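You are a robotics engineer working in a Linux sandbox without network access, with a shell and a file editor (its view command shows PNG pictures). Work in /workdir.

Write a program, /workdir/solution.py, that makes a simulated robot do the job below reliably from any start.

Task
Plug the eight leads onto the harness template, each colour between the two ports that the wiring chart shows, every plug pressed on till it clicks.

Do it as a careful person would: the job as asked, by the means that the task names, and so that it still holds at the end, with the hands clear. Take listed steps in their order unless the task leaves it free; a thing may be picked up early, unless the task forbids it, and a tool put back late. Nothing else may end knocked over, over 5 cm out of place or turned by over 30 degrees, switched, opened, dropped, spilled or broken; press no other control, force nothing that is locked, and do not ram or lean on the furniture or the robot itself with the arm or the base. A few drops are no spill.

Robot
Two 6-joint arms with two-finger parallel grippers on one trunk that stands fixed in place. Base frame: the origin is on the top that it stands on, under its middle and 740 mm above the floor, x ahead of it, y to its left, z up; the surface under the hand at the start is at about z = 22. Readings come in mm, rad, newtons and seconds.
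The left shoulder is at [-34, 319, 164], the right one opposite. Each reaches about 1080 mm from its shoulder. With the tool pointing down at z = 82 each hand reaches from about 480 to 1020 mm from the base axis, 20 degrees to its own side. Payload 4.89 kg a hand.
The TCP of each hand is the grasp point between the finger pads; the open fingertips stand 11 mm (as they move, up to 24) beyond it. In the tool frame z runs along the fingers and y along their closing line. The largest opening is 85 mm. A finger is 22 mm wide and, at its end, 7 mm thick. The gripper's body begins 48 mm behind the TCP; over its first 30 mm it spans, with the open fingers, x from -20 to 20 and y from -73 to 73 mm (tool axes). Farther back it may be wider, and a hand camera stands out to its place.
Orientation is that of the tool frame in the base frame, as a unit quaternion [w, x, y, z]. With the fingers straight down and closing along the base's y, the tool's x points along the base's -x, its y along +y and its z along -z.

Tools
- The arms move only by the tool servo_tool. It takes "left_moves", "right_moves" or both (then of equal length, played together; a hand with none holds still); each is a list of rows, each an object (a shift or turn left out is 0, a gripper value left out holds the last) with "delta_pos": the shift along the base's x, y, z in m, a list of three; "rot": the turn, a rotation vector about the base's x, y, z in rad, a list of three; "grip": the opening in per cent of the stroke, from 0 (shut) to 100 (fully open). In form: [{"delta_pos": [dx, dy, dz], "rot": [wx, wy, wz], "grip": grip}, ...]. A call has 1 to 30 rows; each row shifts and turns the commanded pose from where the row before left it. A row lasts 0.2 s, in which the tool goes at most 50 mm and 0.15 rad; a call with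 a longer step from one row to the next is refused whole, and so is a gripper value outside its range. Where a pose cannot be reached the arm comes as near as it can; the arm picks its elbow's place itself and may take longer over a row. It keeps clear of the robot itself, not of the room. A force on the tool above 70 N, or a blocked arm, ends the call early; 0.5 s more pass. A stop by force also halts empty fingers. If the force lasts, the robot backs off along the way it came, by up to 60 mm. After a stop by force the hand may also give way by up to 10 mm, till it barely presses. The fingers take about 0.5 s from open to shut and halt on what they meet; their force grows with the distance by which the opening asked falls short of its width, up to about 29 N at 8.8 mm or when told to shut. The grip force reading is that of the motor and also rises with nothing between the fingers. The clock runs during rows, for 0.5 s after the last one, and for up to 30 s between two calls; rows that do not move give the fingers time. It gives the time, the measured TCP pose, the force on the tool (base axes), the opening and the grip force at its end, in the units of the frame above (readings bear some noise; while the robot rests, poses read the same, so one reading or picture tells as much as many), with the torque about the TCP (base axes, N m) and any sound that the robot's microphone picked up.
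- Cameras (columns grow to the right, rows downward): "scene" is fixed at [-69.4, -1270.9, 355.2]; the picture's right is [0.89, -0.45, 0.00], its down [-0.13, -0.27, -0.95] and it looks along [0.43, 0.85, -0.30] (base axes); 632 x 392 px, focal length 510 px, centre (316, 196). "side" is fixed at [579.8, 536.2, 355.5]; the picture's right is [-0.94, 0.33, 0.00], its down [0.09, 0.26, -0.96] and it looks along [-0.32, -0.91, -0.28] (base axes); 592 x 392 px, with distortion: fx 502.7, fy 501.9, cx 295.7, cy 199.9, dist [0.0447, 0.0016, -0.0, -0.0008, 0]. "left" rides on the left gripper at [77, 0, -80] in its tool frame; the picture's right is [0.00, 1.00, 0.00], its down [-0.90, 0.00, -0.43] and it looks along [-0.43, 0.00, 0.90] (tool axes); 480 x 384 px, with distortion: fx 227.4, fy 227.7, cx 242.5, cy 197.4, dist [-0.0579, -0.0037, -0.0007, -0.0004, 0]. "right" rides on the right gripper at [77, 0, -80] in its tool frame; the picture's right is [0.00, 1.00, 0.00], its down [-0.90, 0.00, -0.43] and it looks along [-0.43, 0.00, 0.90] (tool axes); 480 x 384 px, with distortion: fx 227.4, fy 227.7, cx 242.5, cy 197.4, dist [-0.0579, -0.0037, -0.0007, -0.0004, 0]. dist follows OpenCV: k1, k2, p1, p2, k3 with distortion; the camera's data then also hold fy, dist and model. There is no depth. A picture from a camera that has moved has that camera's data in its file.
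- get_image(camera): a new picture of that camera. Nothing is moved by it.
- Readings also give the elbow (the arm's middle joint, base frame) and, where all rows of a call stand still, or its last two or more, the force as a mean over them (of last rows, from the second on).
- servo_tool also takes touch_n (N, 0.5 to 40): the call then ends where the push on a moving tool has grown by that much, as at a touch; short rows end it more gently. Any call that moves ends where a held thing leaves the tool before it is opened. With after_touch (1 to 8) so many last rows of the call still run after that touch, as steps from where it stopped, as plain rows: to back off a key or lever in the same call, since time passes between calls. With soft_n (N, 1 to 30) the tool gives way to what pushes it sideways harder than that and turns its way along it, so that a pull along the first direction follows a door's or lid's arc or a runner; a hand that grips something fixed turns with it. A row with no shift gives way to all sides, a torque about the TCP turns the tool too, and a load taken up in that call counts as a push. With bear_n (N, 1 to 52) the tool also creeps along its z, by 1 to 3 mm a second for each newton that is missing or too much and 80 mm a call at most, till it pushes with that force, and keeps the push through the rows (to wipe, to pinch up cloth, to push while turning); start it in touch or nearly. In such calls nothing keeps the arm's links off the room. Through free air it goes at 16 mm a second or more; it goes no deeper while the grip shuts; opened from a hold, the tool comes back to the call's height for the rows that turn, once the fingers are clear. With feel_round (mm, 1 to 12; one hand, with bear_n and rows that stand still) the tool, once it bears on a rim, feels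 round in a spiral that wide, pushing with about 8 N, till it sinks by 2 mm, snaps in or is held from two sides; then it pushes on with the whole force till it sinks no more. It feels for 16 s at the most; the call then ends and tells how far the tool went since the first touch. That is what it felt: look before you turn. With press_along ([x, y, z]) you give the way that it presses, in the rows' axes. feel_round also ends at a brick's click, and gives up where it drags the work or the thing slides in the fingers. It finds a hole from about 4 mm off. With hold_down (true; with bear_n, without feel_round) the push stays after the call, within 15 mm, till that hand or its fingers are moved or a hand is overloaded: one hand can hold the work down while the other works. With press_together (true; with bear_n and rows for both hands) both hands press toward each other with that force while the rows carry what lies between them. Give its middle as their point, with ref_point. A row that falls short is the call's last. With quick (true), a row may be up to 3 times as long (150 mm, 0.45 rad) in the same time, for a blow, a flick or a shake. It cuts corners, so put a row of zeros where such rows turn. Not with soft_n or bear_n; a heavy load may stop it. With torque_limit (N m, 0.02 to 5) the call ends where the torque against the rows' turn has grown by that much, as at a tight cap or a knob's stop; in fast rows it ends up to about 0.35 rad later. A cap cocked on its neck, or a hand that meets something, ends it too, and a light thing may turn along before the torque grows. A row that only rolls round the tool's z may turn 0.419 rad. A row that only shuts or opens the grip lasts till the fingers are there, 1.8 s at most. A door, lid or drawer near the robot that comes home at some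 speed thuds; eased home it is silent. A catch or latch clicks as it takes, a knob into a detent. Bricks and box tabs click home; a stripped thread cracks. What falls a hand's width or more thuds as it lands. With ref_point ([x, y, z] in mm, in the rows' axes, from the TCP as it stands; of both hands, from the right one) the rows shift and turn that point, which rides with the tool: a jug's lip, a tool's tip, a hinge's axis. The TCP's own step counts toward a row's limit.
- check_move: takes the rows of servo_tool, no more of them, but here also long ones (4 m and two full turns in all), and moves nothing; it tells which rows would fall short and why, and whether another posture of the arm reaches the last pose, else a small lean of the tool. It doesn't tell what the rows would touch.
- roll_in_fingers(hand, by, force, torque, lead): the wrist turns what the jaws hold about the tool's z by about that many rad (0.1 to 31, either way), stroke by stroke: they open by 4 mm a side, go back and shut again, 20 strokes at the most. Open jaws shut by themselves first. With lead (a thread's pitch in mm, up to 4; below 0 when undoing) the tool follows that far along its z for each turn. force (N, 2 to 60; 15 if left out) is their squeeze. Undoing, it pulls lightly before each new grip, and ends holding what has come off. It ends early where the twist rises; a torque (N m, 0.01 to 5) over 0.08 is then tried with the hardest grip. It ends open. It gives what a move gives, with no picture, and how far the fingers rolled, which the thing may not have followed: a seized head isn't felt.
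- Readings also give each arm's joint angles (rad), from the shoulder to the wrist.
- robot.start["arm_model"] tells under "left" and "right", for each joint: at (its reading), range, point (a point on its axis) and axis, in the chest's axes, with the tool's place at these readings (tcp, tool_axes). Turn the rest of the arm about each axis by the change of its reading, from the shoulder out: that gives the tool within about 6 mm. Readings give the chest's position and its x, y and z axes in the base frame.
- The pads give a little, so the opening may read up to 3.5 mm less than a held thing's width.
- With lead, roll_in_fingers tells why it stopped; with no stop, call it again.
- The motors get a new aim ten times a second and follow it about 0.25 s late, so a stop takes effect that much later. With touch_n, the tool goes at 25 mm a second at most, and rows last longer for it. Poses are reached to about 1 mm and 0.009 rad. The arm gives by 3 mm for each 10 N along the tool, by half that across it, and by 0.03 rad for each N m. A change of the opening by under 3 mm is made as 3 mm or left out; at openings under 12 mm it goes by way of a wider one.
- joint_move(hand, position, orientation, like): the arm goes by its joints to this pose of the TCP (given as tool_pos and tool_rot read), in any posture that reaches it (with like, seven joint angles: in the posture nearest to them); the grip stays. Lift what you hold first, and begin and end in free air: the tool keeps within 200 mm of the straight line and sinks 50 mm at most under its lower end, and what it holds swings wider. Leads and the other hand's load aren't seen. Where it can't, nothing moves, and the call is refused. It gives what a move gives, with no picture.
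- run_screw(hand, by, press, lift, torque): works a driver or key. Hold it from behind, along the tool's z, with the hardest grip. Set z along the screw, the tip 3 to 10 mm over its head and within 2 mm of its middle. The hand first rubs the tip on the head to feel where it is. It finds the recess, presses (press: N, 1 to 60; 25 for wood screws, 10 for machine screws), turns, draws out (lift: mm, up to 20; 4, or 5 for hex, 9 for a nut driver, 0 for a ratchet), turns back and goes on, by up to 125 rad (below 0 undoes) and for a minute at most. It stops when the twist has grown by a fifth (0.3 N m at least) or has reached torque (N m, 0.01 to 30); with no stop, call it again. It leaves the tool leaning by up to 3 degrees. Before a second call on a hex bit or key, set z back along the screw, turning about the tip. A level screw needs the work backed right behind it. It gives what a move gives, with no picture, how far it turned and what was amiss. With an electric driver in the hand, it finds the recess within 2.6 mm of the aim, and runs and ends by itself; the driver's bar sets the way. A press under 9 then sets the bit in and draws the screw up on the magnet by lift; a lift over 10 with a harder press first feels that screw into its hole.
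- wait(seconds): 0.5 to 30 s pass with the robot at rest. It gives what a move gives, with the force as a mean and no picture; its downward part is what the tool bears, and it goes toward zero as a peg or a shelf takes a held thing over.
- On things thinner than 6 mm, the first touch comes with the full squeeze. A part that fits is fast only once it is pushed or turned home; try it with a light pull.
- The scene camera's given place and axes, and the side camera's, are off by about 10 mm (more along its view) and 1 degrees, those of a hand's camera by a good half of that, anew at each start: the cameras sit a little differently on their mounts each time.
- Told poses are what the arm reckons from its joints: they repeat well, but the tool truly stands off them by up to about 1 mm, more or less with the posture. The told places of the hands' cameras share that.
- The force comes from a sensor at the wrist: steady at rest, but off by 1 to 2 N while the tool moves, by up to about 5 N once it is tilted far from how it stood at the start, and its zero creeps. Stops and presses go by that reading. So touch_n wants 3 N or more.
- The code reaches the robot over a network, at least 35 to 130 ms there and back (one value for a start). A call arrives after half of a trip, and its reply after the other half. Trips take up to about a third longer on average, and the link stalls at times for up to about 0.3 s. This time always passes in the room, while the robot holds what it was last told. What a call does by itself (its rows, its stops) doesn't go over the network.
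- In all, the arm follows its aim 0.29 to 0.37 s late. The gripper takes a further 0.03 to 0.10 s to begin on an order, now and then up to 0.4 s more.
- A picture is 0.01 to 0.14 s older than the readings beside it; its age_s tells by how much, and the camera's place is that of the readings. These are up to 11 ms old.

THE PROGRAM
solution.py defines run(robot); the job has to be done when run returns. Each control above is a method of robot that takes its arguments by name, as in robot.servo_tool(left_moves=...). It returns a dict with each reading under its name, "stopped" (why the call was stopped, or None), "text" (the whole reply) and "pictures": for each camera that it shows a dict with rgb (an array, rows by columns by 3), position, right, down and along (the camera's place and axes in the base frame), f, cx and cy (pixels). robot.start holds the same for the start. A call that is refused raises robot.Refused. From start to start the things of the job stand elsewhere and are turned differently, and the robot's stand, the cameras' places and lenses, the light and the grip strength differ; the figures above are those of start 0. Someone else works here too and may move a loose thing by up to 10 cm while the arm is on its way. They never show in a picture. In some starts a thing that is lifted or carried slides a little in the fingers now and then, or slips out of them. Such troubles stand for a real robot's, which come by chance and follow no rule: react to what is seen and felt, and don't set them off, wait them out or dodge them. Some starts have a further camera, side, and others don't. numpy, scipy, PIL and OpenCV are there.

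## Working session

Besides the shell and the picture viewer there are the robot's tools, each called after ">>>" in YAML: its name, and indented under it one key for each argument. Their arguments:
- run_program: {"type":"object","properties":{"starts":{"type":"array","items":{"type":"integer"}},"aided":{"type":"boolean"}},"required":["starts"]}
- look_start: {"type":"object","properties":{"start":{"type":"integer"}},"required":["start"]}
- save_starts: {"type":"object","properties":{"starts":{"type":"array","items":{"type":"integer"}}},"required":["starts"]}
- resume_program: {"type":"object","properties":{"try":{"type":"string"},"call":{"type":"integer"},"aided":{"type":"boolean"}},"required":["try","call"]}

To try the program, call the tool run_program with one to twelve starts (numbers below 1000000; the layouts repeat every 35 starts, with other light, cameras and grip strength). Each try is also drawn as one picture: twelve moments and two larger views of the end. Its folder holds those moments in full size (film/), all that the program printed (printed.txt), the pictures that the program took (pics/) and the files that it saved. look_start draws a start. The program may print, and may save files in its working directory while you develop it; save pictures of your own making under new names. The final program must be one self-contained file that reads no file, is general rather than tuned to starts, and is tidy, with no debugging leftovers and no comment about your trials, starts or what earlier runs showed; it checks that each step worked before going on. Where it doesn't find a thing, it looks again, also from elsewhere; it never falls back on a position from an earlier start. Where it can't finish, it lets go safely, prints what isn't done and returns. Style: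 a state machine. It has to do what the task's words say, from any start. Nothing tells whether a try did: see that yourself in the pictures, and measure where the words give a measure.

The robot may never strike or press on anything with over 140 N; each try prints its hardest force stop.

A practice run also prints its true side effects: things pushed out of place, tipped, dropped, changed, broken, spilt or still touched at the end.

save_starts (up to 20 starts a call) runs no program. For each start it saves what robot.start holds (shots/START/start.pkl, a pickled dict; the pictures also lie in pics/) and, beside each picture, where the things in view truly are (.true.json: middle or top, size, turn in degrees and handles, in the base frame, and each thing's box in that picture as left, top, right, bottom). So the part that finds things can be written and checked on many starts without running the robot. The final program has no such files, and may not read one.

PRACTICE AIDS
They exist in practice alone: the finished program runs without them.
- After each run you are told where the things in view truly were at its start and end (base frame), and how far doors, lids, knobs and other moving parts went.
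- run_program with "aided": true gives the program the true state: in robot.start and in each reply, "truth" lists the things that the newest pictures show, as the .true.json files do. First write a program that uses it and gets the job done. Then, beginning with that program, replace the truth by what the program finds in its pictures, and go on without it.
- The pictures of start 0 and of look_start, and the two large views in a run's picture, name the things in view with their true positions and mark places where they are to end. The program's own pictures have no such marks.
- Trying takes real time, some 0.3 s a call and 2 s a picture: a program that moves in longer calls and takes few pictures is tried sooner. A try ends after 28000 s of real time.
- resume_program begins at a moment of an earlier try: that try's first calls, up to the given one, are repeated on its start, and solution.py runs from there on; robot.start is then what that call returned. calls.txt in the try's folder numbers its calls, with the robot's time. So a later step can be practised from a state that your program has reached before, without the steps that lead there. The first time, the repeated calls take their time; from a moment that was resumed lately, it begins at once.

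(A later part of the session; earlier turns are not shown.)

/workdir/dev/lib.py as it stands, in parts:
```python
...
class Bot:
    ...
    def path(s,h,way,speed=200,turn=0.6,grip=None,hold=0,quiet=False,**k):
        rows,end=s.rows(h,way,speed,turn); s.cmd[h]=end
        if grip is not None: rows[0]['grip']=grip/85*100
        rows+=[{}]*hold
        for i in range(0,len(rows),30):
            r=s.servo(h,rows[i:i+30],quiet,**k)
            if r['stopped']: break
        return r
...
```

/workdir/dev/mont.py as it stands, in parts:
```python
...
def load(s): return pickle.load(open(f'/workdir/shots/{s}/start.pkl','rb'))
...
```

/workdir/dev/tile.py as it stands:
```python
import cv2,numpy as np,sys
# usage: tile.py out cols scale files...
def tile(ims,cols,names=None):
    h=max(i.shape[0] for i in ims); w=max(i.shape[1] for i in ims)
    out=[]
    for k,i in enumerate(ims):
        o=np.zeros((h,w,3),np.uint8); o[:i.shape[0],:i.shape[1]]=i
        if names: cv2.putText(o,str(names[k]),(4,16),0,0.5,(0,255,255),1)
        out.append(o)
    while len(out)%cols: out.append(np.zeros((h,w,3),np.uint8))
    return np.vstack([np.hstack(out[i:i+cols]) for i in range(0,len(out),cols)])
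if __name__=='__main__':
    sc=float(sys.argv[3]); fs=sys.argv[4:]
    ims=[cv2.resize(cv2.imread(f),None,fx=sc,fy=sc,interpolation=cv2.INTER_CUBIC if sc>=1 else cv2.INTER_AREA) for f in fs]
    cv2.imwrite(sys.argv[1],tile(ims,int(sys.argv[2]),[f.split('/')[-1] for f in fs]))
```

>>> run_program:
  starts: [20,21,22,23,24,25,26,27,28,29,30,31]
  aided: false

```text
start 20: the program ran to its end; ended at 1537 s after 666 calls; force stops 0; side effects: none; picture: runs/037_start20/film.png
truly, at the start (base frame, mm): white lead middle [234.0, -152.0, 6.0]; white plug middle [167.0, -204.0, 10.0], turned 68.0 degrees; white plug middle [319.0, -154.0, 10.0], turned 148.0 degrees; yellow lead middle [287.0, -790.0, 7.0]; yellow plug middle [175.0, -781.0, 10.0], turned -6.0 degrees; yellow plug middle [368.0, -788.0, 8.0], turned 31.0 degrees; blue lead middle [356.0, -526.0, 4.0]; blue plug middle [210.0, -527.0, 10.0], turned 24.0 degrees; blue plug middle [487.0, -591.0, 10.0], turned 130.0 degrees; green lead middle [273.0, -675.0, 5.0]; green plug middle [154.0, -704.0, 10.0], turned 36.0 degrees; green plug middle [392.0, -704.0, 10.0], turned 144.0 degrees; purple lead middle [386.0, 24.0, 6.0]; purple plug middle [303.0, -6.0, 10.0], turned 59.0 degrees; purple plug middle [463.0, -19.0, 10.0], turned 113.0 degrees; orange lead middle [244.0, -586.0, 5.0]
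truly, at the end (base frame, mm): white lead middle [410.0, -209.0, 29.0]; white plug middle [352.0, -226.0, 37.0], turned 76.0 degrees; white plug middle [431.0, -261.0, 37.0], turned 45.0 degrees; yellow lead middle [427.0, -305.0, 34.0]; yellow plug middle [353.0, -269.0, 37.0], turned 34.0 degrees; yellow plug middle [431.0, -383.0, 37.0], turned 39.0 degrees; blue lead middle [341.0, -439.0, 42.0]; blue plug middle [427.0, -509.0, 37.0], turned -137.0 degrees; blue plug middle [348.0, -314.0, 37.0], turned -156.0 degrees; green lead middle [358.0, -260.0, 39.0]; green plug middle [353.0, -354.0, 37.0], turned 37.0 degrees; green plug middle [277.0, -227.0, 37.0], turned 36.0 degrees; purple lead middle [240.0, -303.0, 42.0]; purple plug middle [272.0, -270.0, 37.0], turned 151.0 degrees; purple plug middle [272.0, -378.0, 37.0], turned 150.0 degrees; orange lead middle [261.0, -384.0, 31.0]
All eight leads are plugged on.

start 21: the program ran to its end; ended at 1317 s after 576 calls; force stops 0; side effects: none; picture: runs/037_start21/film.png
truly, at the start (base frame, mm): white lead middle [218.0, -127.0, 6.0]; white plug middle [133.0, -125.0, 10.0], turned 29.0 degrees; white plug middle [282.0, -182.0, 10.0], turned 109.0 degrees; yellow lead middle [236.0, -793.0, 12.0]; yellow plug middle [120.0, -781.0, 10.0], turned 13.0 degrees; yellow plug middle [318.0, -791.0, 9.0], turned -2.0 degrees; blue lead middle [355.0, -646.0, 4.0]; blue plug middle [209.0, -637.0, 10.0], turned 20.0 degrees; blue plug middle [480.0, -721.0, 10.0], turned 126.0 degrees; green lead middle [215.0, -711.0, 4.0]; green plug middle [124.0, -733.0, 8.0], turned 125.0 degrees; green plug middle [337.0, -738.0, 10.0], turned 141.0 degrees; purple lead middle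 [395.0, 42.0, 6.0]; purple plug middle [309.0, 22.0, 10.0], turned 52.0 degrees; purple plug middle [467.0, -10.0, 10.0], turned 106.0 degrees; orange lead middle [218.0, -674.0, 5.0]
truly, at the end (base frame, mm): white lead middle [361.0, -209.0, 30.0]; white plug middle [302.0, -226.0, 37.0], turned 76.0 degrees; white plug middle [381.0, -261.0, 37.0], turned 43.0 degrees; yellow lead middle [348.0, -317.0, 39.0]; yellow plug middle [302.0, -269.0, 38.0], turned 60.0 degrees; yellow plug middle [381.0, -383.0, 37.0], turned 41.0 degrees; blue lead middle [373.0, -381.0, 45.0]; blue plug middle [381.0, -506.0, 37.0], turned 29.0 degrees; blue plug middle [303.0, -311.0, 37.0], turned 52.0 degrees; green lead middle [301.0, -252.0, 49.0]; green plug middle [303.0, -353.0, 37.0], turned 50.0 degrees; green plug middle [228.0, -228.0, 37.0], turned 24.0 degrees; purple lead middle [260.0, -316.0, 41.0]; purple plug middle [227.0, -379.0, 38.0], turned 0.0 degrees; purple plug middle [228.0, -270.0, 38.0], turned 24.0 degrees; orange lead middle [311.0, -359.0, 35.0]
All eight leads are plugged on.

start 22: the program ran to its end; ended at 1264 s after 519 calls; force stops 0; side effects: none; picture: runs/037_start22/film.png
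truly, at the start (base frame, mm): white lead middle [209.0, -158.0, 6.0]; white plug middle [128.0, -185.0, 10.0], turned 49.0 degrees; white plug middle [289.0, -188.0, 10.0], turned 129.0 degrees; yellow lead middle [278.0, -793.0, 4.0]; yellow plug middle [168.0, -781.0, 10.0], turned 36.0 degrees; yellow plug middle [362.0, -789.0, 8.0], turned -67.0 degrees; blue lead middle [331.0, -575.0, 4.0]; blue plug middle [185.0, -587.0, 10.0], turned 28.0 degrees; blue plug middle [466.0, -632.0, 10.0], turned 134.0 degrees; green lead middle [284.0, -670.0, 5.0]; green plug middle [161.0, -675.0, 10.0], turned 25.0 degrees; green plug middle [395.0, -720.0, 10.0], turned 133.0 degrees; purple lead middle [379.0, 15.0, 6.0]; purple plug middle [290.0, 15.0, 10.0], turned 38.0 degrees; purple plug middle [437.0, -52.0, 10.0], turned 92.0 degrees; orange lead middle [248.0, -654.0, 5.0]
truly, at the end (base frame, mm): white lead middle [409.0, -212.0, 32.0]; white plug middle [351.0, -226.0, 37.0], turned 87.0 degrees; white plug middle [431.0, -261.0, 37.0], turned 46.0 degrees; yellow lead middle [418.0, -297.0, 40.0]; yellow plug middle [352.0, -269.0, 37.0], turned 59.0 degrees; yellow plug middle [431.0, -384.0, 37.0], turned 28.0 degrees; blue lead middle [449.0, -391.0, 39.0]; blue plug middle [354.0, -312.0, 37.0], turned 17.0 degrees; blue plug middle [431.0, -506.0, 37.0], turned 26.0 degrees; green lead middle [364.0, -261.0, 42.0]; green plug middle [278.0, -228.0, 37.0], turned 24.0 degrees; green plug middle [353.0, -353.0, 37.0], turned 37.0 degrees; purple lead middle [301.0, -308.0, 44.0]; purple plug middle [278.0, -379.0, 37.0], turned 1.0 degrees; purple plug middle [277.0, -269.0, 38.0], turned 45.0 degrees; orange lead middle [263.0, -415.0, 33.0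]
All eight leads are plugged on.

start 23: the program ran to its end; ended at 1926 s after 838 calls; force stops 0; side effects: none; picture: runs/037_start23/film.png
truly, at the start (base frame, mm): white lead middle [230.0, -184.0, 6.0]; white plug middle [182.0, -254.0, 10.0], turned 86.0 degrees; white plug middle [312.0, -160.0, 10.0], turned 166.0 degrees; yellow lead middle [273.0, -791.0, 5.0]; yellow plug middle [169.0, -780.0, 10.0], turned 46.0 degrees; yellow plug middle [361.0, -787.0, 8.0], turned -88.0 degrees; blue lead middle [378.0, -530.0, 4.0]; blue plug middle [233.0, -514.0, 10.0], turned 17.0 degrees; blue plug middle [500.0, -610.0, 10.0], turned 123.0 degrees; green lead middle [254.0, -654.0, 5.0]; green plug middle [133.0, -672.0, 10.0], turned 31.0 degrees; green plug middle [370.0, -693.0, 10.0], turned 139.0 degrees; purple lead middle [234.0, 37.0, 6.0]; purple plug middle [161.0, -13.0, 10.0], turned 73.0 degrees; purple plug middle [320.0, 14.0, 10.0], turned 127.0 degrees; orange lead middle [347.0, -614.0, 5.0]
truly, at the end (base frame, mm): white lead middle [410.0, -207.0, 31.0]; white plug middle [352.0, -226.0, 37.0], turned 75.0 degrees; white plug middle [432.0, -261.0, 38.0], turned 41.0 degrees; yellow lead middle [425.0, -298.0, 42.0]; yellow plug middle [353.0, -269.0, 37.0], turned 34.0 degrees; yellow plug middle [432.0, -384.0, 37.0], turned 28.0 degrees; blue lead middle [338.0, -439.0, 42.0]; blue plug middle [426.0, -508.0, 37.0], turned -152.0 degrees; blue plug middle [348.0, -314.0, 37.0], turned -155.0 degrees; green lead middle [262.0, -305.0, 37.0]; green plug middle [348.0, -354.0, 37.0], turned 163.0 degrees; green plug middle [273.0, -231.0, 37.0], turned -139.0 degrees; purple lead middle [252.0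, -312.0, 42.0]; purple plug middle [272.0, -270.0, 37.0], turned 155.0 degrees; purple plug middle [272.0, -379.0, 37.0], turned -179.0 degrees; orange lead middle [362.0, -352.0, 35.0]
All eight leads are plugged on.

start 24: the program ran to its end; ended at 1645 s after 869 calls; force stops 0; side effects: none; picture: runs/037_start24/film.png
truly, at the start (base frame, mm): white lead middle [208.0, -109.0, 6.0]; white plug middle [151.0, -172.0, 10.0], turned 79.0 degrees; white plug middle [292.0, -96.0, 10.0], turned 158.0 degrees; yellow lead middle [221.0, -710.0, 5.0]; yellow plug middle [118.0, -753.0, 10.0], turned 44.0 degrees; yellow plug middle [334.0, -718.0, 10.0], turned 154.0 degrees; blue lead middle [415.0, -609.0, 4.0]; blue plug middle [270.0, -596.0, 10.0], turned 18.0 degrees; blue plug middle [539.0, -687.0, 10.0], turned 124.0 degrees; green lead middle [257.0, -737.0, 5.0]; green plug middle [159.0, -810.0, 10.0], turned 59.0 degrees; green plug middle [377.0, -717.0, 10.0], turned 164.0 degrees; purple lead middle [397.0, 53.0, 6.0]; purple plug middle [320.0, 8.0, 10.0], turned 69.0 degrees; purple plug middle [481.0, 24.0, 10.0], turned 122.0 degrees; orange lead middle [315.0, -562.0, 5.0]
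truly, at the end (base frame, mm): white lead middle [410.0, -212.0, 32.0]; white plug middle [431.0, -261.0, 37.0], turned 46.0 degrees; white plug middle [352.0, -226.0, 37.0], turned 75.0 degrees; yellow lead middle [433.0, -303.0, 38.0]; yellow plug middle [431.0, -384.0, 37.0], turned 28.0 degrees; yellow plug middle [353.0, -269.0, 37.0], turned 39.0 degrees; blue lead middle [450.0, -394.0, 40.0]; blue plug middle [431.0, -506.0, 37.0], turned 26.0 degrees; blue plug middle [354.0, -313.0, 37.0], turned 6.0 degrees; green lead middle [357.0, -258.0, 39.0]; green plug middle [353.0, -353.0, 37.0], turned 37.0 degrees; green plug middle [277.0, -227.0, 37.0], turned 38.0 degrees; purple lead middle [235.0, -305.0, 36.0]; purple plug middle [272.0, -378.0, 37.0], turned 156.0 degrees; purple plug middle [272.0, -270.0, 37.0], turned 161.0 degrees; orange lead middle [307.0, -591.0, 9.0]
Not done: the orange plug at volume out, the orange plug at preamp in.

start 25: the program ran to its end; ended at 1631 s after 827 calls; force stops 0; side effects: sh orange lead a on the floor; sh orange lead b on the floor; picture: runs/037_start25/film.png
truly, at the start (base frame, mm): white lead middle [199.0, -185.0, 6.0]; white plug middle [133.0, -239.0, 10.0], turned 70.0 degrees; white plug middle [284.0, -185.0, 10.0], turned 150.0 degrees; yellow lead middle [232.0, -708.0, 5.0]; yellow plug middle [127.0, -667.0, 10.0], turned 0.0 degrees; yellow plug middle [308.0, -791.0, 10.0], turned 110.0 degrees; blue lead middle [395.0, -602.0, 4.0]; blue plug middle [251.0, -622.0, 10.0], turned 31.0 degrees; blue plug middle [533.0, -651.0, 10.0], turned 137.0 degrees; green lead middle [478.0, -691.0, 5.0]; green plug middle [355.0, -694.0, 10.0], turned 22.0 degrees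; green plug middle [589.0, -742.0, 10.0], turned 132.0 degrees; purple lead middle [364.0, 43.0, 6.0]; purple plug middle [285.0, 3.0, 10.0], turned 65.0 degrees; purple plug middle [446.0, 9.0, 10.0], turned 119.0 degrees; orange lead middle [277.0, -678.0, 6.0]
truly, at the end (base frame, mm): white lead middle [410.0, -207.0, 30.0]; white plug middle [352.0, -226.0, 37.0], turned 74.0 degrees; white plug middle [431.0, -260.0, 38.0], turned 49.0 degrees; yellow lead middle [433.0, -301.0, 46.0]; yellow plug middle [353.0, -269.0, 37.0], turned 36.0 degrees; yellow plug middle [432.0, -384.0, 37.0], turned 28.0 degrees; blue lead middle [448.0, -391.0, 39.0]; blue plug middle [354.0, -312.0, 37.0], turned 17.0 degrees; blue plug middle [432.0, -506.0, 37.0], turned 27.0 degrees; green lead middle [331.0, -255.0, 47.0]; green plug middle [353.0, -353.0, 37.0], turned 39.0 degrees; green plug middle [276.0, -226.0, 37.0], turned 71.0 degrees; purple lead middle [266.0, -319.0, 38.0]; purple plug middle [272.0, -270.0, 37.0], turned 152.0 degrees; purple plug middle [272.0, -379.0, 37.0], turned -178.0 degrees; orange lead middle [476.0, -1122.0, -731.0]
Not done: the orange plug at volume out, the orange plug at preamp in.

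start 26: the program ran to its end; ended at 2234 s after 1030 calls; force stops 0; side effects: none; picture: runs/037_start26/film.png
truly, at the start (base frame, mm): white lead middle [362.0, -141.0, 6.0]; white plug middle [284.0, -174.0, 10.0], turned 53.0 degrees; white plug middle [444.0, -165.0, 10.0], turned 133.0 degrees; yellow lead middle [384.0, -729.0, 5.0]; yellow plug middle [279.0, -768.0, 10.0], turned 42.0 degrees; yellow plug middle [496.0, -740.0, 10.0], turned 152.0 degrees; blue lead middle [297.0, -520.0, 4.0]; blue plug middle [151.0, -510.0, 10.0], turned 20.0 degrees; blue plug middle [422.0, -595.0, 10.0], turned 126.0 degrees; green lead middle [215.0, -704.0, 5.0]; green plug middle [101.0, -749.0, 10.0], turned 44.0 degrees; green plug middle [337.0, -716.0, 10.0], turned 152.0 degrees; purple lead middle [336.0, 58.0, 6.0]; purple plug middle [255.0, 23.0, 10.0], turned 62.0 degrees; purple plug middle [416.0, 21.0, 10.0], turned 116.0 degrees; orange lead middle [245.0, -587.0, 5.0]
truly, at the end (base frame, mm): white lead middle [360.0, -210.0, 31.0]; white plug middle [381.0, -261.0, 37.0], turned 48.0 degrees; white plug middle [302.0, -226.0, 37.0], turned 76.0 degrees; yellow lead middle [382.0, -298.0, 43.0]; yellow plug middle [304.0, -269.0, 37.0], turned 34.0 degrees; yellow plug middle [382.0, -384.0, 37.0], turned 25.0 degrees; blue lead middle [306.0, -424.0, 33.0]; blue plug middle [299.0, -315.0, 37.0], turned -138.0 degrees; blue plug middle [376.0, -506.0, 37.0], turned 170.0 degrees; green lead middle [312.0, -262.0, 40.0]; green plug middle [228.0, -228.0, 37.0], turned 25.0 degrees; green plug middle [303.0, -353.0, 38.0], turned 38.0 degrees; purple lead middle [190.0, -316.0, 40.0]; purple plug middle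 [222.0, -379.0, 37.0], turned -178.0 degrees; purple plug middle [222.0, -271.0, 37.0], turned 174.0 degrees; orange lead middle [240.0, -405.0, 30.0]
All eight leads are plugged on.

start 27: the program ran to its end; ended at 1634 s after 732 calls; force stops 0; side effects: none; picture: runs/037_start27/film.png
truly, at the start (base frame, mm): white lead middle [219.0, -92.0, 6.0]; white plug middle [162.0, -155.0, 10.0], turned 78.0 degrees; white plug middle [303.0, -80.0, 10.0], turned 158.0 degrees; yellow lead middle [219.0, -730.0, 5.0]; yellow plug middle [109.0, -755.0, 10.0], turned 35.0 degrees; yellow plug middle [328.0, -756.0, 10.0], turned 145.0 degrees; blue lead middle [354.0, -573.0, 4.0]; blue plug middle [212.0, -568.0, 10.0], turned 33.0 degrees; blue plug middle [496.0, -585.0, 10.0], turned 139.0 degrees; green lead middle [271.0, -705.0, 5.0]; green plug middle [158.0, -752.0, 10.0], turned 45.0 degrees; green plug middle [393.0, -714.0, 10.0], turned 153.0 degrees; purple lead middle [443.0, 39.0, 6.0]; purple plug middle [356.0, 24.0, 10.0], turned 48.0 degrees; purple plug middle [511.0, -18.0, 10.0], turned 102.0 degrees; orange lead middle [246.0, -629.0, 5.0]
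truly, at the end (base frame, mm): white lead middle [406.0, -207.0, 41.0]; white plug middle [351.0, -226.0, 37.0], turned 81.0 degrees; white plug middle [431.0, -261.0, 37.0], turned 48.0 degrees; yellow lead middle [434.0, -305.0, 43.0]; yellow plug middle [432.0, -384.0, 37.0], turned 28.0 degrees; yellow plug middle [354.0, -270.0, 37.0], turned 18.0 degrees; blue lead middle [341.0, -442.0, 40.0]; blue plug middle [426.0, -508.0, 37.0], turned -162.0 degrees; blue plug middle [348.0, -314.0, 37.0], turned -154.0 degrees; green lead middle [358.0, -259.0, 37.0]; green plug middle [353.0, -353.0, 37.0], turned 40.0 degrees; green plug middle [277.0, -227.0, 37.0], turned 35.0 degrees; purple lead middle [238.0, -303.0, 42.0]; purple plug middle [272.0, -378.0, 37.0], turned 157.0 degrees; purple plug middle [273.0, -269.0, 37.0], turned 139.0 degrees; orange lead middle [258.0, -405.0, 26.0]
All eight leads are plugged on.

start 28: the program ran to its end; ended at 2891 s after 1430 calls; force stops 1, the hardest at 70 N; side effects: none; picture: runs/037_start28/film.png
truly, at the start (base frame, mm): white lead middle [203.0, -110.0, 8.0]; white plug middle [273.0, -125.0, 7.0], turned 76.0 degrees; yellow lead middle [207.0, -650.0, 5.0]; yellow plug middle [117.0, -717.0, 10.0], turned 59.0 degrees; yellow plug middle [318.0, -629.0, 10.0], turned 169.0 degrees; blue lead middle [255.0, -527.0, 4.0]; blue plug middle [109.0, -537.0, 10.0], turned 28.0 degrees; blue plug middle [389.0, -584.0, 10.0], turned 134.0 degrees; green lead middle [388.0, -728.0, 5.0]; green plug middle [288.0, -799.0, 10.0], turned 58.0 degrees; green plug middle [509.0, -709.0, 10.0], turned 166.0 degrees; purple lead middle [169.0, 22.0, 6.0]; purple plug middle [106.0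, -39.0, 10.0], turned 82.0 degrees; purple plug middle [258.0, 14.0, 10.0], turned 136.0 degrees; orange lead middle [336.0, -649.0, 5.0]; orange plug middle [209.0, -671.0, 10.0], turned 33.0 degrees
truly, at the end (base frame, mm): white lead middle [359.0, -211.0, 33.0]; white plug middle [381.0, -261.0, 37.0], turned 47.0 degrees; white plug middle [302.0, -226.0, 37.0], turned 75.0 degrees; yellow lead middle [383.0, -301.0, 40.0]; yellow plug middle [382.0, -384.0, 37.0], turned 28.0 degrees; yellow plug middle [304.0, -270.0, 37.0], turned 30.0 degrees; blue lead middle [348.0, -418.0, 38.0]; blue plug middle [382.0, -506.0, 37.0], turned 27.0 degrees; blue plug middle [303.0, -311.0, 38.0], turned 49.0 degrees; green lead middle [309.0, -259.0, 35.0]; green plug middle [227.0, -227.0, 37.0], turned 37.0 degrees; green plug middle [303.0, -353.0, 37.0], turned 38.0 degrees; purple lead middle [210.0, -312.0, 39.0]; purple plug middle [224.0, -268.0, 37.0], turned 111.0 degrees; purple plug middle [222.0, -379.0, 37.0], turned -178.0 degrees; orange lead middle [265.0, -428.0, 49.0]
solution.py:127: RuntimeWarning: overflow encountered in multiply
  r2 = np.minimum(x * x + y * y, 3.0)
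solution.py:129: RuntimeWarning: overflow encountered in multiply
  return np.stack([x * gain + 2 * p1 * x * y + p2 * (r2 + 2 * x * x),
solution.py:130: RuntimeWarning: overflow encountered in multiply
  y * gain + 2 * p2 * x * y + p1 * (r2 + 2 * y * y)], -1)
solution.py:129: RuntimeWarning: invalid value encountered in add
  return np.stack([x * gain + 2 * p1 * x * y + p2 * (r2 + 2 * x * x),
solution.py:130: RuntimeWarning: invalid value encountered in add
  y * gain + 2 * p2 * x * y + p1 * (r2 + 2 * y * y)], -1)
Not done: the black plug at jack.

start 29: the program ran to its end; ended at 1307 s after 579 calls; force stops 0; side effects: none; picture: runs/037_start29/film.png
truly, at the start (base frame, mm): white lead middle [374.0, -129.0, 6.0]; white plug middle [299.0, -170.0, 10.0], turned 59.0 degrees; white plug middle [457.0, -145.0, 10.0], turned 139.0 degrees; yellow lead middle [394.0, -767.0, 5.0]; yellow plug middle [281.0, -772.0, 10.0], turned 25.0 degrees; yellow plug middle [497.0, -812.0, 10.0], turned 135.0 degrees; blue lead middle [310.0, -644.0, 8.0]; blue plug middle [168.0, -651.0, 10.0], turned 44.0 degrees; blue plug middle [425.0, -658.0, 8.0], turned -91.0 degrees; green lead middle [245.0, -723.0, 5.0]; green plug middle [127.0, -690.0, 10.0], turned 7.0 degrees; green plug middle [334.0, -806.0, 10.0], turned 115.0 degrees; purple lead middle [314.0, 49.0, 6.0]; purple plug middle [225.0, 40.0, 10.0], turned 45.0 degrees; purple plug middle [378.0, -11.0, 10.0], turned 99.0 degrees; orange lead middle [241.0, -605.0, 5.0]
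truly, at the end (base frame, mm): white lead middle [405.0, -211.0, 33.0]; white plug middle [431.0, -261.0, 37.0], turned 48.0 degrees; white plug middle [351.0, -226.0, 37.0], turned 82.0 degrees; yellow lead middle [432.0, -298.0, 43.0]; yellow plug middle [353.0, -270.0, 37.0], turned 33.0 degrees; yellow plug middle [431.0, -384.0, 37.0], turned 27.0 degrees; blue lead middle [418.0, -381.0, 47.0]; blue plug middle [353.0, -311.0, 38.0], turned 51.0 degrees; blue plug middle [431.0, -506.0, 37.0], turned 27.0 degrees; green lead middle [359.0, -260.0, 39.0]; green plug middle [277.0, -227.0, 37.0], turned 37.0 degrees; green plug middle [353.0, -353.0, 37.0], turned 37.0 degrees; purple lead middle [234.0, -306.0, 36.0]; purple plug middle [272.0, -378.0, 37.0], turned 158.0 degrees; purple plug middle [272.0, -270.0, 37.0], turned 162.0 degrees; orange lead middle [366.0, -360.0, 41.0]
All eight leads are plugged on.

start 30: the program ran to its end; ended at 1561 s after 664 calls; force stops 1, the hardest at 70 N; side effects: none; picture: runs/037_start30/film.png
truly, at the start (base frame, mm): white lead middle [353.0, -52.0, 6.0]; white plug middle [285.0, -105.0, 10.0], turned 64.0 degrees; white plug middle [437.0, -53.0, 10.0], turned 148.0 degrees; yellow lead middle [271.0, -731.0, 4.0]; yellow plug middle [184.0, -683.0, 8.0], turned -78.0 degrees; yellow plug middle [360.0, -778.0, 10.0], turned 110.0 degrees; blue lead middle [451.0, -607.0, 4.0]; blue plug middle [306.0, -597.0, 10.0], turned 19.0 degrees; blue plug middle [576.0, -684.0, 10.0], turned 125.0 degrees; green lead middle [431.0, -696.0, 5.0]; green plug middle [310.0, -715.0, 10.0], turned 32.0 degrees; green plug middle [547.0, -733.0, 10.0], turned 140.0 degrees; purple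 lead middle [279.0, 55.0, 6.0]; purple plug middle [204.0, 9.0, 10.0], turned 69.0 degrees; purple plug middle [364.0, 27.0, 10.0], turned 123.0 degrees; orange lead middle [227.0, -582.0, 5.0]
truly, at the end (base frame, mm): white lead middle [406.0, -205.0, 31.0]; white plug middle [352.0, -226.0, 37.0], turned 76.0 degrees; white plug middle [431.0, -261.0, 37.0], turned 44.0 degrees; yellow lead middle [416.0, -293.0, 38.0]; yellow plug middle [431.0, -383.0, 37.0], turned 42.0 degrees; yellow plug middle [352.0, -268.0, 37.0], turned 62.0 degrees; blue lead middle [448.0, -391.0, 39.0]; blue plug middle [432.0, -506.0, 37.0], turned 27.0 degrees; blue plug middle [354.0, -312.0, 37.0], turned 17.0 degrees; green lead middle [359.0, -259.0, 41.0]; green plug middle [277.0, -227.0, 37.0], turned 37.0 degrees; green plug middle [353.0, -353.0, 37.0], turned 38.0 degrees; purple lead middle [235.0, -322.0, 34.0]; purple plug middle [272.0, -270.0, 37.0], turned 166.0 degrees; purple plug middle [272.0, -379.0, 37.0], turned -179.0 degrees; orange lead middle [286.0, -423.0, 35.0]
All eight leads are plugged on.

start 31: the program ran to its end; ended at 1321 s after 582 calls; force stops 0; side effects: none; picture: runs/037_start31/film.png
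truly, at the start (base frame, mm): white lead middle [361.0, -147.0, 6.0]; white plug middle [286.0, -187.0, 10.0], turned 58.0 degrees; white plug middle [445.0, -164.0, 10.0], turned 138.0 degrees; yellow lead middle [258.0, -707.0, 5.0]; yellow plug middle [145.0, -711.0, 10.0], turned 24.0 degrees; yellow plug middle [360.0, -754.0, 10.0], turned 134.0 degrees; blue lead middle [467.0, -589.0, 4.0]; blue plug middle [322.0, -578.0, 10.0], turned 19.0 degrees; blue plug middle [592.0, -665.0, 10.0], turned 125.0 degrees; green lead middle [437.0, -677.0, 5.0]; green plug middle [317.0, -698.0, 10.0], turned 32.0 degrees; green plug middle [554.0, -713.0, 10.0], turned 140.0 degrees; purple lead middle [347.0, 10.0, 6.0]; purple plug middle [296.0, -62.0, 10.0], turned 93.0 degrees; purple plug middle [436.0, 18.0, 10.0], turned 147.0 degrees; orange lead middle [280.0, -576.0, 5.0]
truly, at the end (base frame, mm): white lead middle [409.0, -211.0, 31.0]; white plug middle [431.0, -261.0, 37.0], turned 48.0 degrees; white plug middle [352.0, -226.0, 37.0], turned 75.0 degrees; yellow lead middle [430.0, -298.0, 42.0]; yellow plug middle [432.0, -383.0, 37.0], turned 35.0 degrees; yellow plug middle [353.0, -269.0, 37.0], turned 35.0 degrees; blue lead middle [450.0, -392.0, 42.0]; blue plug middle [432.0, -506.0, 37.0], turned 27.0 degrees; blue plug middle [354.0, -313.0, 37.0], turned 2.0 degrees; green lead middle [356.0, -258.0, 39.0]; green plug middle [353.0, -353.0, 37.0], turned 38.0 degrees; green plug middle [277.0, -227.0, 37.0], turned 38.0 degrees; purple lead middle [315.0, -313.0, 36.0]; purple plug middle [278.0, -269.0, 38.0], turned 33.0 degrees; purple plug middle [278.0, -379.0, 37.0], turned -3.0 degrees; orange lead middle [366.0, -357.0, 35.0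]
All eight leads are plugged on.
```

```bash
cd /workdir; ls runs/037_start24 runs/037_start24/film; ls runs/037_start24/pics | wc -l; ls runs/037_start24/pics | head -8; head -c 2500 runs/037_start24/calls.txt; echo; sed -n 60,75p runs/037_start24/calls.txt | cut -c1-600; cat runs/037_start24/pics/$(ls runs/037_start24/pics | grep json | sed -n 12p)
```

```text
runs/037_start24:
calls.txt
film
film.png
pics
printed.txt
solution.py

runs/037_start24/film:
00_0s.png
01_50s.png
02_100s.png
03_172s.png
04_255s.png
05_395s.png
06_545s.png
07_800s.png
08_937s.png
09_1153s.png
10_1348s.png
11_1645s.png
552
000_left.json
000_left.png
000_right.json
000_right.png
000_scene.json
000_scene.png
000_side.json
000_side.png
1 2.7 s servo_tool
2 6.1 s servo_tool
3 6.1 s get_image
4 7.8 s servo_tool
5 7.9 s get_image
6 11.1 s servo_tool
7 11.1 s get_image
8 14.2 s servo_tool
9 14.3 s get_image
10 17.8 s servo_tool
11 17.9 s get_image
12 20.4 s servo_tool
13 20.5 s get_image
14 26.4 s servo_tool
15 26.4 s get_image
16 28.5 s servo_tool
17 28.6 s get_image
18 30.7 s servo_tool
19 30.8 s get_image
20 32.9 s servo_tool
21 33.0 s get_image
22 34.5 s servo_tool
23 34.6 s get_image
24 38.5 s servo_tool
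25 38.5 s get_image
26 40.1 s servo_tool
27 40.1 s get_image
28 41.9 s servo_tool
29 41.9 s get_image
30 44.3 s servo_tool
31 44.3 s get_image
32 46.7 s servo_tool
33 46.7 s get_image
34 48.5 s servo_tool
35 48.5 s get_image
36 50.1 s servo_tool
37 50.1 s get_image
38 55.3 s servo_tool
39 55.4 s get_image
40 56.8 s servo_tool
41 56.9 s get_image
42 58.6 s servo_tool
43 58.7 s get_image
44 60.3 s servo_tool
45 60.3 s get_image
46 64.8 s servo_tool
47 68.5 s servo_tool
48 70.8 s servo_tool
49 71.9 s servo_tool
50 74.3 s servo_tool
51 85.0 s servo_tool
52 89.0 s servo_tool
53 92.1 s servo_tool
54 100.1 s servo_tool
55 102.1 s servo_tool
56 103.8 s servo_tool
57 110.8 s servo_tool
58 111.9 s servo_tool
59 113.3 s servo_tool
60 115.7 s servo_tool
61 115.8 s get_image
62 117.5 s servo_tool
63 117.5 s get_image
64 119.1 s servo_tool
65 119.2 s get_image
66 120.9 s servo_tool
67 121.0 s get_image
68 127.0 s servo_tool
69 129.3 s servo_tool
70 130.4 s servo_tool
71 132.8 s servo_tool
72 135.5 s servo_tool
73 137.6 s servo_tool
74 138.7 s servo_tool
75 140.0 s servo_tool
76 145.2 s servo_tool
77 146.6 s servo_tool
78 149.2 s servo_tool
79 150.9 s servo_tool
80 153.4 s servo_tool
81 154.9 s servo_tool
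82 156.3 s servo_tool
83 158.9 s servo_tool
84 158.9 s get_image
85 160.6 s servo_tool
86 160.6 s get_image
87 162.2 s servo_tool
88 162.2 s get_image
89 164.0 s servo_tool
90 164.1 s get_image
91 169.7 s servo_tool
92 171.8 s servo_tool
93 173.0 s servo_tool
94 175.3 s servo_tool
95 177.8 s servo_tool
96 180.4 s servo_tool
97 182.7 s servo_tool
98 184.7 s servo_tool
99 186.9 s servo_tool
100 189.2 s servo_tool
101 192.2 s servo_tool
102 193.5 s servo_tool
103 195.2 s servo_tool
104 206.2 s servo_tool
105 207.3 s servo_tool
106 208.6 s servo_tool
107 211.2 s servo_tool
108 211.2 s get_image
109 215.2 s servo_tool
110 215.2 s get_image
111 217.2 s servo_tool
112 217.2 s get_image
113 218.6 s servo_tool
114 218.6 s get_image
115 222.4 s servo_tool
116 224.7 s servo_tool
117 225.8 s servo_tool
118 228.2
60 115.7 s servo_tool
61 115.8 s get_image
62 117.5 s servo_tool
63 117.5 s get_image
64 119.1 s servo_tool
65 119.2 s get_image
66 120.9 s servo_tool
67 121.0 s get_image
68 127.0 s servo_tool
69 129.3 s servo_tool
70 130.4 s servo_tool
71 132.8 s servo_tool
72 135.5 s servo_tool
73 137.6 s servo_tool
74 138.7 s servo_tool
75 140.0 s servo_tool
{"position": [418.3, -477.9, 233.1], "right": [0.0959, -0.9954, 0.0061], "down": [-0.9692, -0.0919, 0.2284], "along": [-0.2268, -0.0278, -0.9735], "f": 227.4, "cx": 242.5, "cy": 197.4, "fy": 227.7, "dist": [-0.0579, -0.0037, -0.0007, -0.0004, 0], "model": "radial", "age_s": 0.097}
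```

View /workdir/runs/037_start25/film.png

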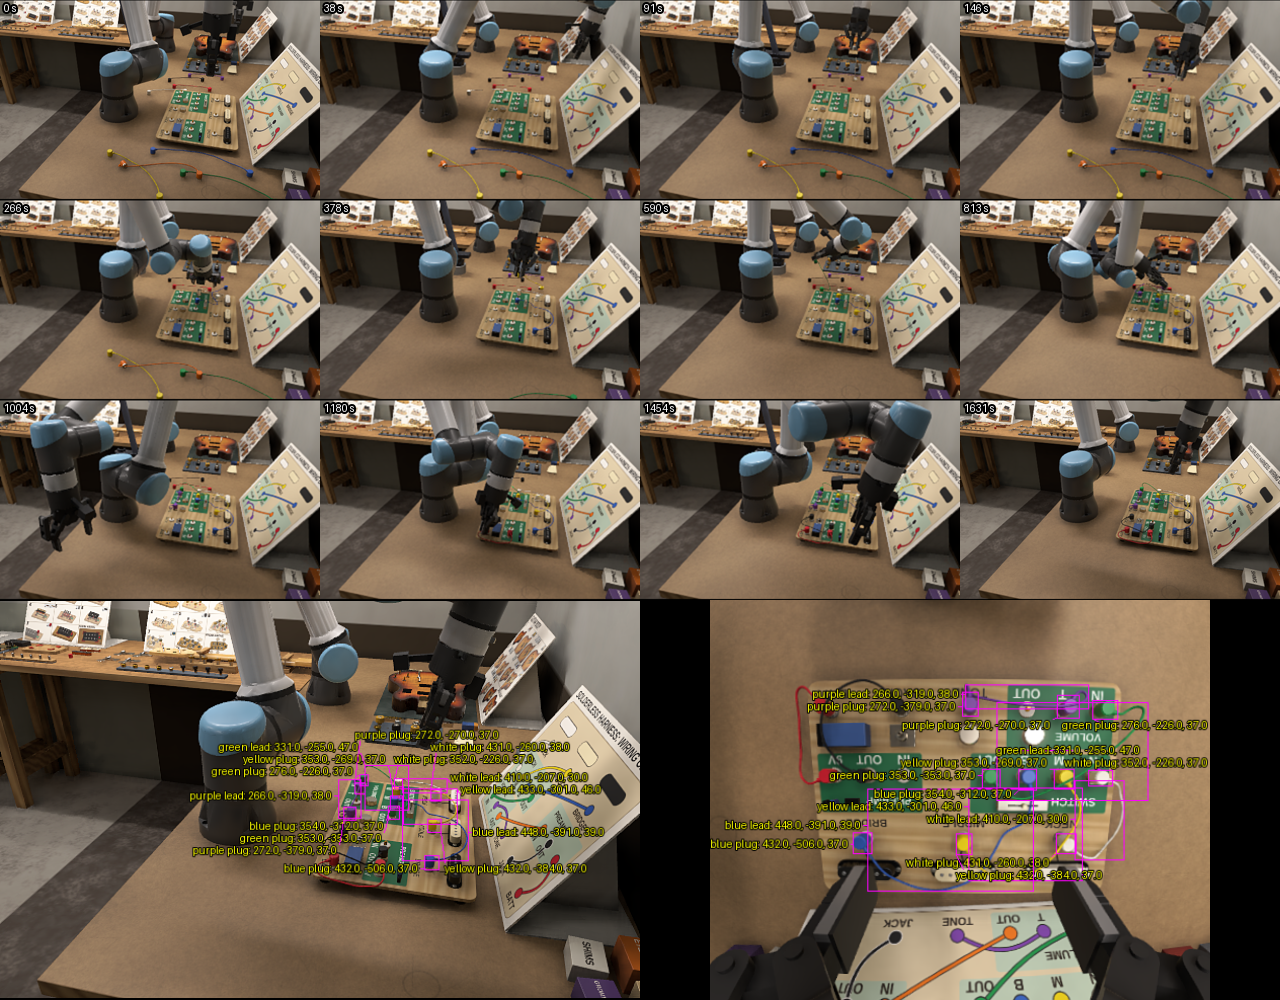

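```bash
cd /workdir/dev; ls ../runs/037_start25/pics | grep png | sed -n 3,9p; cat > fv.py <<'EOF'
import sys,cv2,glob,os,json,numpy as np
from tile import tile
def pics(run):
    d='../runs/'+run; calls=[l.split() for l in open(d+'/calls.txt')]
    g=[(int(c[0]),float(c[1])) for c in calls if c[3]=='get_image']
    f=sorted((x for x in glob.glob(d+'/pics/*_right.png') if int(os.path.basename(x).split('_')[0])>0),key=lambda x:int(os.path.basename(x).split('_')[0]))
    return [(n,t,x) for (n,t),x in zip(g,f)],calls
if __name__=='__main__':
    ims=[]
    for a in sys.argv[1:]:
        run,ns=a.split(':'); P,calls=pics(run)
        if ns=='list':
            last=0; out=''
            for n,t,x in P:
                p=json.load(open(x[:-3]+'json'))['position']
                out+=(f'\n+{n-last-1} | ' if n-last>2 else '')+f'{n}@{t:.0f}({p[0]:.0f},{p[1]:.0f},{p[2]:.0f}) '; last=n
            print('\n'.join(l[:200] for l in out.splitlines())); continue
        for n in ns.split(','):
            n,t,x=next((p for p in P if p[0]>=int(n)),P[-1]); im=cv2.imread(x)
            cv2.putText(im,f'{run[4:]} {n} {t:.0f}s',(3,14),0,0.5,(0,255,255),1); ims.append(im)
    if ims: cv2.imwrite('a.png',tile(ims,3))
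EOF
python fv.py 037_start25:list | head -16; echo; python fv.py 037_start24:list | cut -c1-170
```

```text
000_scene.png
000_side.png
003_right.png
006_right.png
008_right.png
011_right.png
013_right.png

+2 | 3@4(320,-390,367) 5@6(367,-383,265) 7@10(371,-490,218) 9@13(409,-385,222) 11@17(393,-257,218) 13@19(477,-298,221) 15@25(485,-382,400) 17@28(412,-477,233) 19@30(309,-477,232) 21@32(308,-292,233) 2
+15 | 61@118(391,-66,200) 63@120(409,6,176) 65@121(337,-81,145) 67@123(463,-113,145) 
+16 | 84@166(214,-730,230) 
+3 | 88@172(390,-637,230) 90@173(353,-624,161) 92@175(269,-560,145) 94@177(177,-634,144) 
+24 | 119@264(478,-74,202) 121@266(365,-149,160) 123@268(544,-74,176) 125@270(466,-32,145) 
+16 | 142@327(469,-722,230) 144@330(124,-667,200) 146@332(128,-751,176) 148@334(203,-691,177) 150@335(48,-631,175) 
+14 | 165@393(436,-80,200) 167@395(482,-26,176) 169@396(397,-55,145) 171@398(425,-184,175) 
+16 | 188@439(483,-83,197) 190@441(405,-53,176) 192@442(460,-165,176) 194@444(521,-8,175) 
+16 | 211@492(469,-720,230) 213@493(452,-740,176) 215@495(602,-793,176) 217@497(579,-672,176) 
+15 | 233@563(430,-74,200) 235@565(500,-46,176) 237@567(400,28,177) 239@569(419,-139,176) 
+16 | 256@616(164,-17,199) 258@618(241,-42,176) 260@620(180,67,176) 262@622(134,-78,145) 
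+18 | 281@678(361,6,201) 283@679(361,-19,176) 285@681(318,58,145) 287@682(211,6,145) 
+14 | 302@737(166,-122,201) 304@739(262,-83,175) 306@740(171,-52,176) 308@742(147,-182,145) 
+12 | 321@773(155,-119,200) 323@775(137,-35,176) 325@777(94,-175,176) 327@778(221,-135,146) 
+14 | 342@822(352,-137,197) 344@823(273,-130,176) 346@826(347,-228,176) 348@828(417,-116,145) 


+2 | 3@6(325,-389,366) 5@8(365,-382,265) 7@11(370,-486,217) 9@14(407,-381,222) 11@18(391,-254,218) 13@20(476,-295,221) 15@26(491,-384,400) 17@29(418,-478,233) 19@31(314,-
+15 | 61@116(418,-75,200) 63@118(473,-17,176) 65@119(326,-35,176) 67@121(463,-105,145) 
+16 | 84@159(361,-54,200) 86@161(423,-108,176) 88@162(418,16,176) 90@164(300,-101,176) 
+17 | 108@211(197,-161,200) 110@215(149,-229,176) 112@217(257,-102,177) 114@219(169,-99,145) 
+14 | 129@273(422,-686,200) 131@274(497,-732,176) 133@276(446,-632,145) 135@278(366,-733,145) 
+17 | 153@321(229,-738,201) 155@323(259,-739,176) 157@325(408,-715,144) 159@326(359,-654,146) 
+15 | 175@388(454,-85,200) 177@392(371,-131,176) 179@395(530,-139,176) 181@396(470,-45,145) 
+16 | 198@440(464,-70,197) 200@442(388,-45,176) 202@444(448,-153,176) 204@445(501,6,176) 
+17 | 222@496(408,-602,270) 224@500(250,-41,200) 226@502(189,-98,177) 228@504(331,-68,176) 230@506(177,-2,176) 
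+15 | 246@563(374,-660,200) 248@565(360,-750,176) 250@566(458,-676,177) 252@568(292,-648,176) 
+16 | 269@611(305,-592,230) 271@612(408,-603,270) 273@616(484,22,200) 275@618(439,-49,176) 277@620(560,-20,176) 279@622(419,72,176) 
+15 | 295@678(182,-115,200) 297@680(136,-68,176) 299@681(132,-214,175) 301@683(222,-94,145) 
+14 | 316@721(188,-99,198) 318@723(258,-56,176) 320@724(138,-29,177) 322@726(221,-174,176) 
+17 | 340@777(435,-615,270) 342@780(374,-731,201) 344@782(385,-648,175) 346@783(290,-726,177) 348@785(456,-749,176) 
+15 | 364@813(347,-738,198) 366@815(430,-748,176) 368@818(350,-654,177) 370@819(329,-820,176) 
+15 | 386@876(436,-74,201) 388@878(369,-115,176) 390@880(508,-80,176) 392@882(352,-21,177) 
+15 | 408@919(418,-28,197) 410@921(465,-100,177) 412@924(490,21,175) 414@925(346,-63,176) 
+17 | 432@977(407,-604,270) 434@978(407,-603,271) 436@980(453,-629,160) 438@982(604,-749,176) 440@983(620,-653,175) 
+15 | 456@1054(482,-77,200) 458@1056(526,-41,177) 460@1057(438,-41,144) 462@1060(423,-173,176) 
+17 | 480@1118(304,-590,230) 482@1120(344,-611,176) 484@1122(476,-685,146) 486@1124(477,-607,145) 
+11 | 498@1146(286,-598,231) 500@1147(313,-615,176) 502@1149(413,-739,176) 504@1151(444,-631,146) 506@1153(295,-554,160) 508@1155(199,-517,202) 510@1157(113,-571,176) 
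+21 | 532@1232(199,-642,270) 534@1235(418,-478,233) 536@1237(315,-480,232) 538@1240(314,-293,232) 540@1241(420,-292,233) 542@1245(412,-529,176) 544@1246(335,-624,176) 546
+3 | 588@1295(424,-612,200) 590@1299(419,-478,232) 592@1301(314,-479,233) 594@1304(314,-293,233) 596@1305(420,-292,232) 598@1310(388,-553,145) 600@1311(339,-626,176) 602@
+3 | 644@1362(422,-612,201) 646@1368(419,-479,232) 648@1370(314,-478,233) 650@1373(315,-292,232) 652@1375(419,-293,233) 654@1379(387,-552,145) 656@1381(340,-626,177) 658@
+3 | 700@1430(423,-611,200) 702@1434(418,-478,233) 704@1437(315,-478,233) 706@1439(313,-293,232) 708@1441(419,-292,232) 710@1445(388,-553,145) 712@1447(339,-626,176) 714@
+3 | 756@1498(424,-611,200) 758@1503(419,-479,233) 760@1505(314,-479,233) 762@1508(315,-292,232) 764@1510(419,-293,233) 766@1514(388,-552,145) 768@1516(339,-626,177) 770@
+3 | 812@1571(422,-612,200) 814@1576(419,-479,233) 816@1578(314,-478,233) 818@1580(314,-293,234) 820@1583(418,-292,233) 822@1587(386,-553,145) 824@1590(341,-626,176) 826@
```

```bash
cd /workdir/dev; python fv.py 037_start25:142,144,211 037_start24:432,480,498,508,532,588; sed -n 150,165p ../runs/037_start25/calls.txt | tr '\n' ';'; echo; sed -n 486,532p ../runs/037_start24/calls.txt | sed 's/servo_tool//' | tr '\n' ';'
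```

```text
150 335.4 s get_image;151 340.3 s servo_tool;152 342.6 s servo_tool;153 344.2 s servo_tool;154 346.6 s servo_tool;155 358.1 s servo_tool;156 364.9 s servo_tool;157 368.1 s servo_tool;158 378.4 s servo_tool;159 381.3 s servo_tool;160 383.1 s servo_tool;161 388.0 s servo_tool;162 389.1 s servo_tool;163 390.5 s servo_tool;164 393.2 s servo_tool;165 393.3 s get_image;
486 1123.6 s get_image;487 1127.1 s ;488 1129.4 s ;489 1130.5 s ;490 1132.9 s ;491 1134.9 s ;492 1137.2 s ;493 1138.2 s ;494 1140.7 s ;495 1141.8 s ;496 1143.1 s ;497 1145.5 s ;498 1145.5 s get_image;499 1147.1 s ;500 1147.1 s get_image;501 1148.9 s ;502 1148.9 s get_image;503 1150.7 s ;504 1150.8 s get_image;505 1152.9 s ;506 1153.0 s get_image;507 1155.3 s ;508 1155.4 s get_image;509 1157.4 s ;510 1157.4 s get_image;511 1161.5 s ;512 1163.6 s ;513 1164.7 s ;514 1167.1 s ;515 1169.0 s ;516 1175.0 s ;517 1179.3 s ;518 1184.1 s ;519 1189.7 s ;520 1193.9 s ;521 1196.6 s ;522 1199.2 s ;523 1203.3 s ;524 1207.2 s ;525 1211.2 s ;526 1216.0 s ;527 1221.5 s ;528 1226.1 s ;529 1227.2 s ;530 1228.8 s ;531 1231.5 s ;532 1231.6 s get_image;
```

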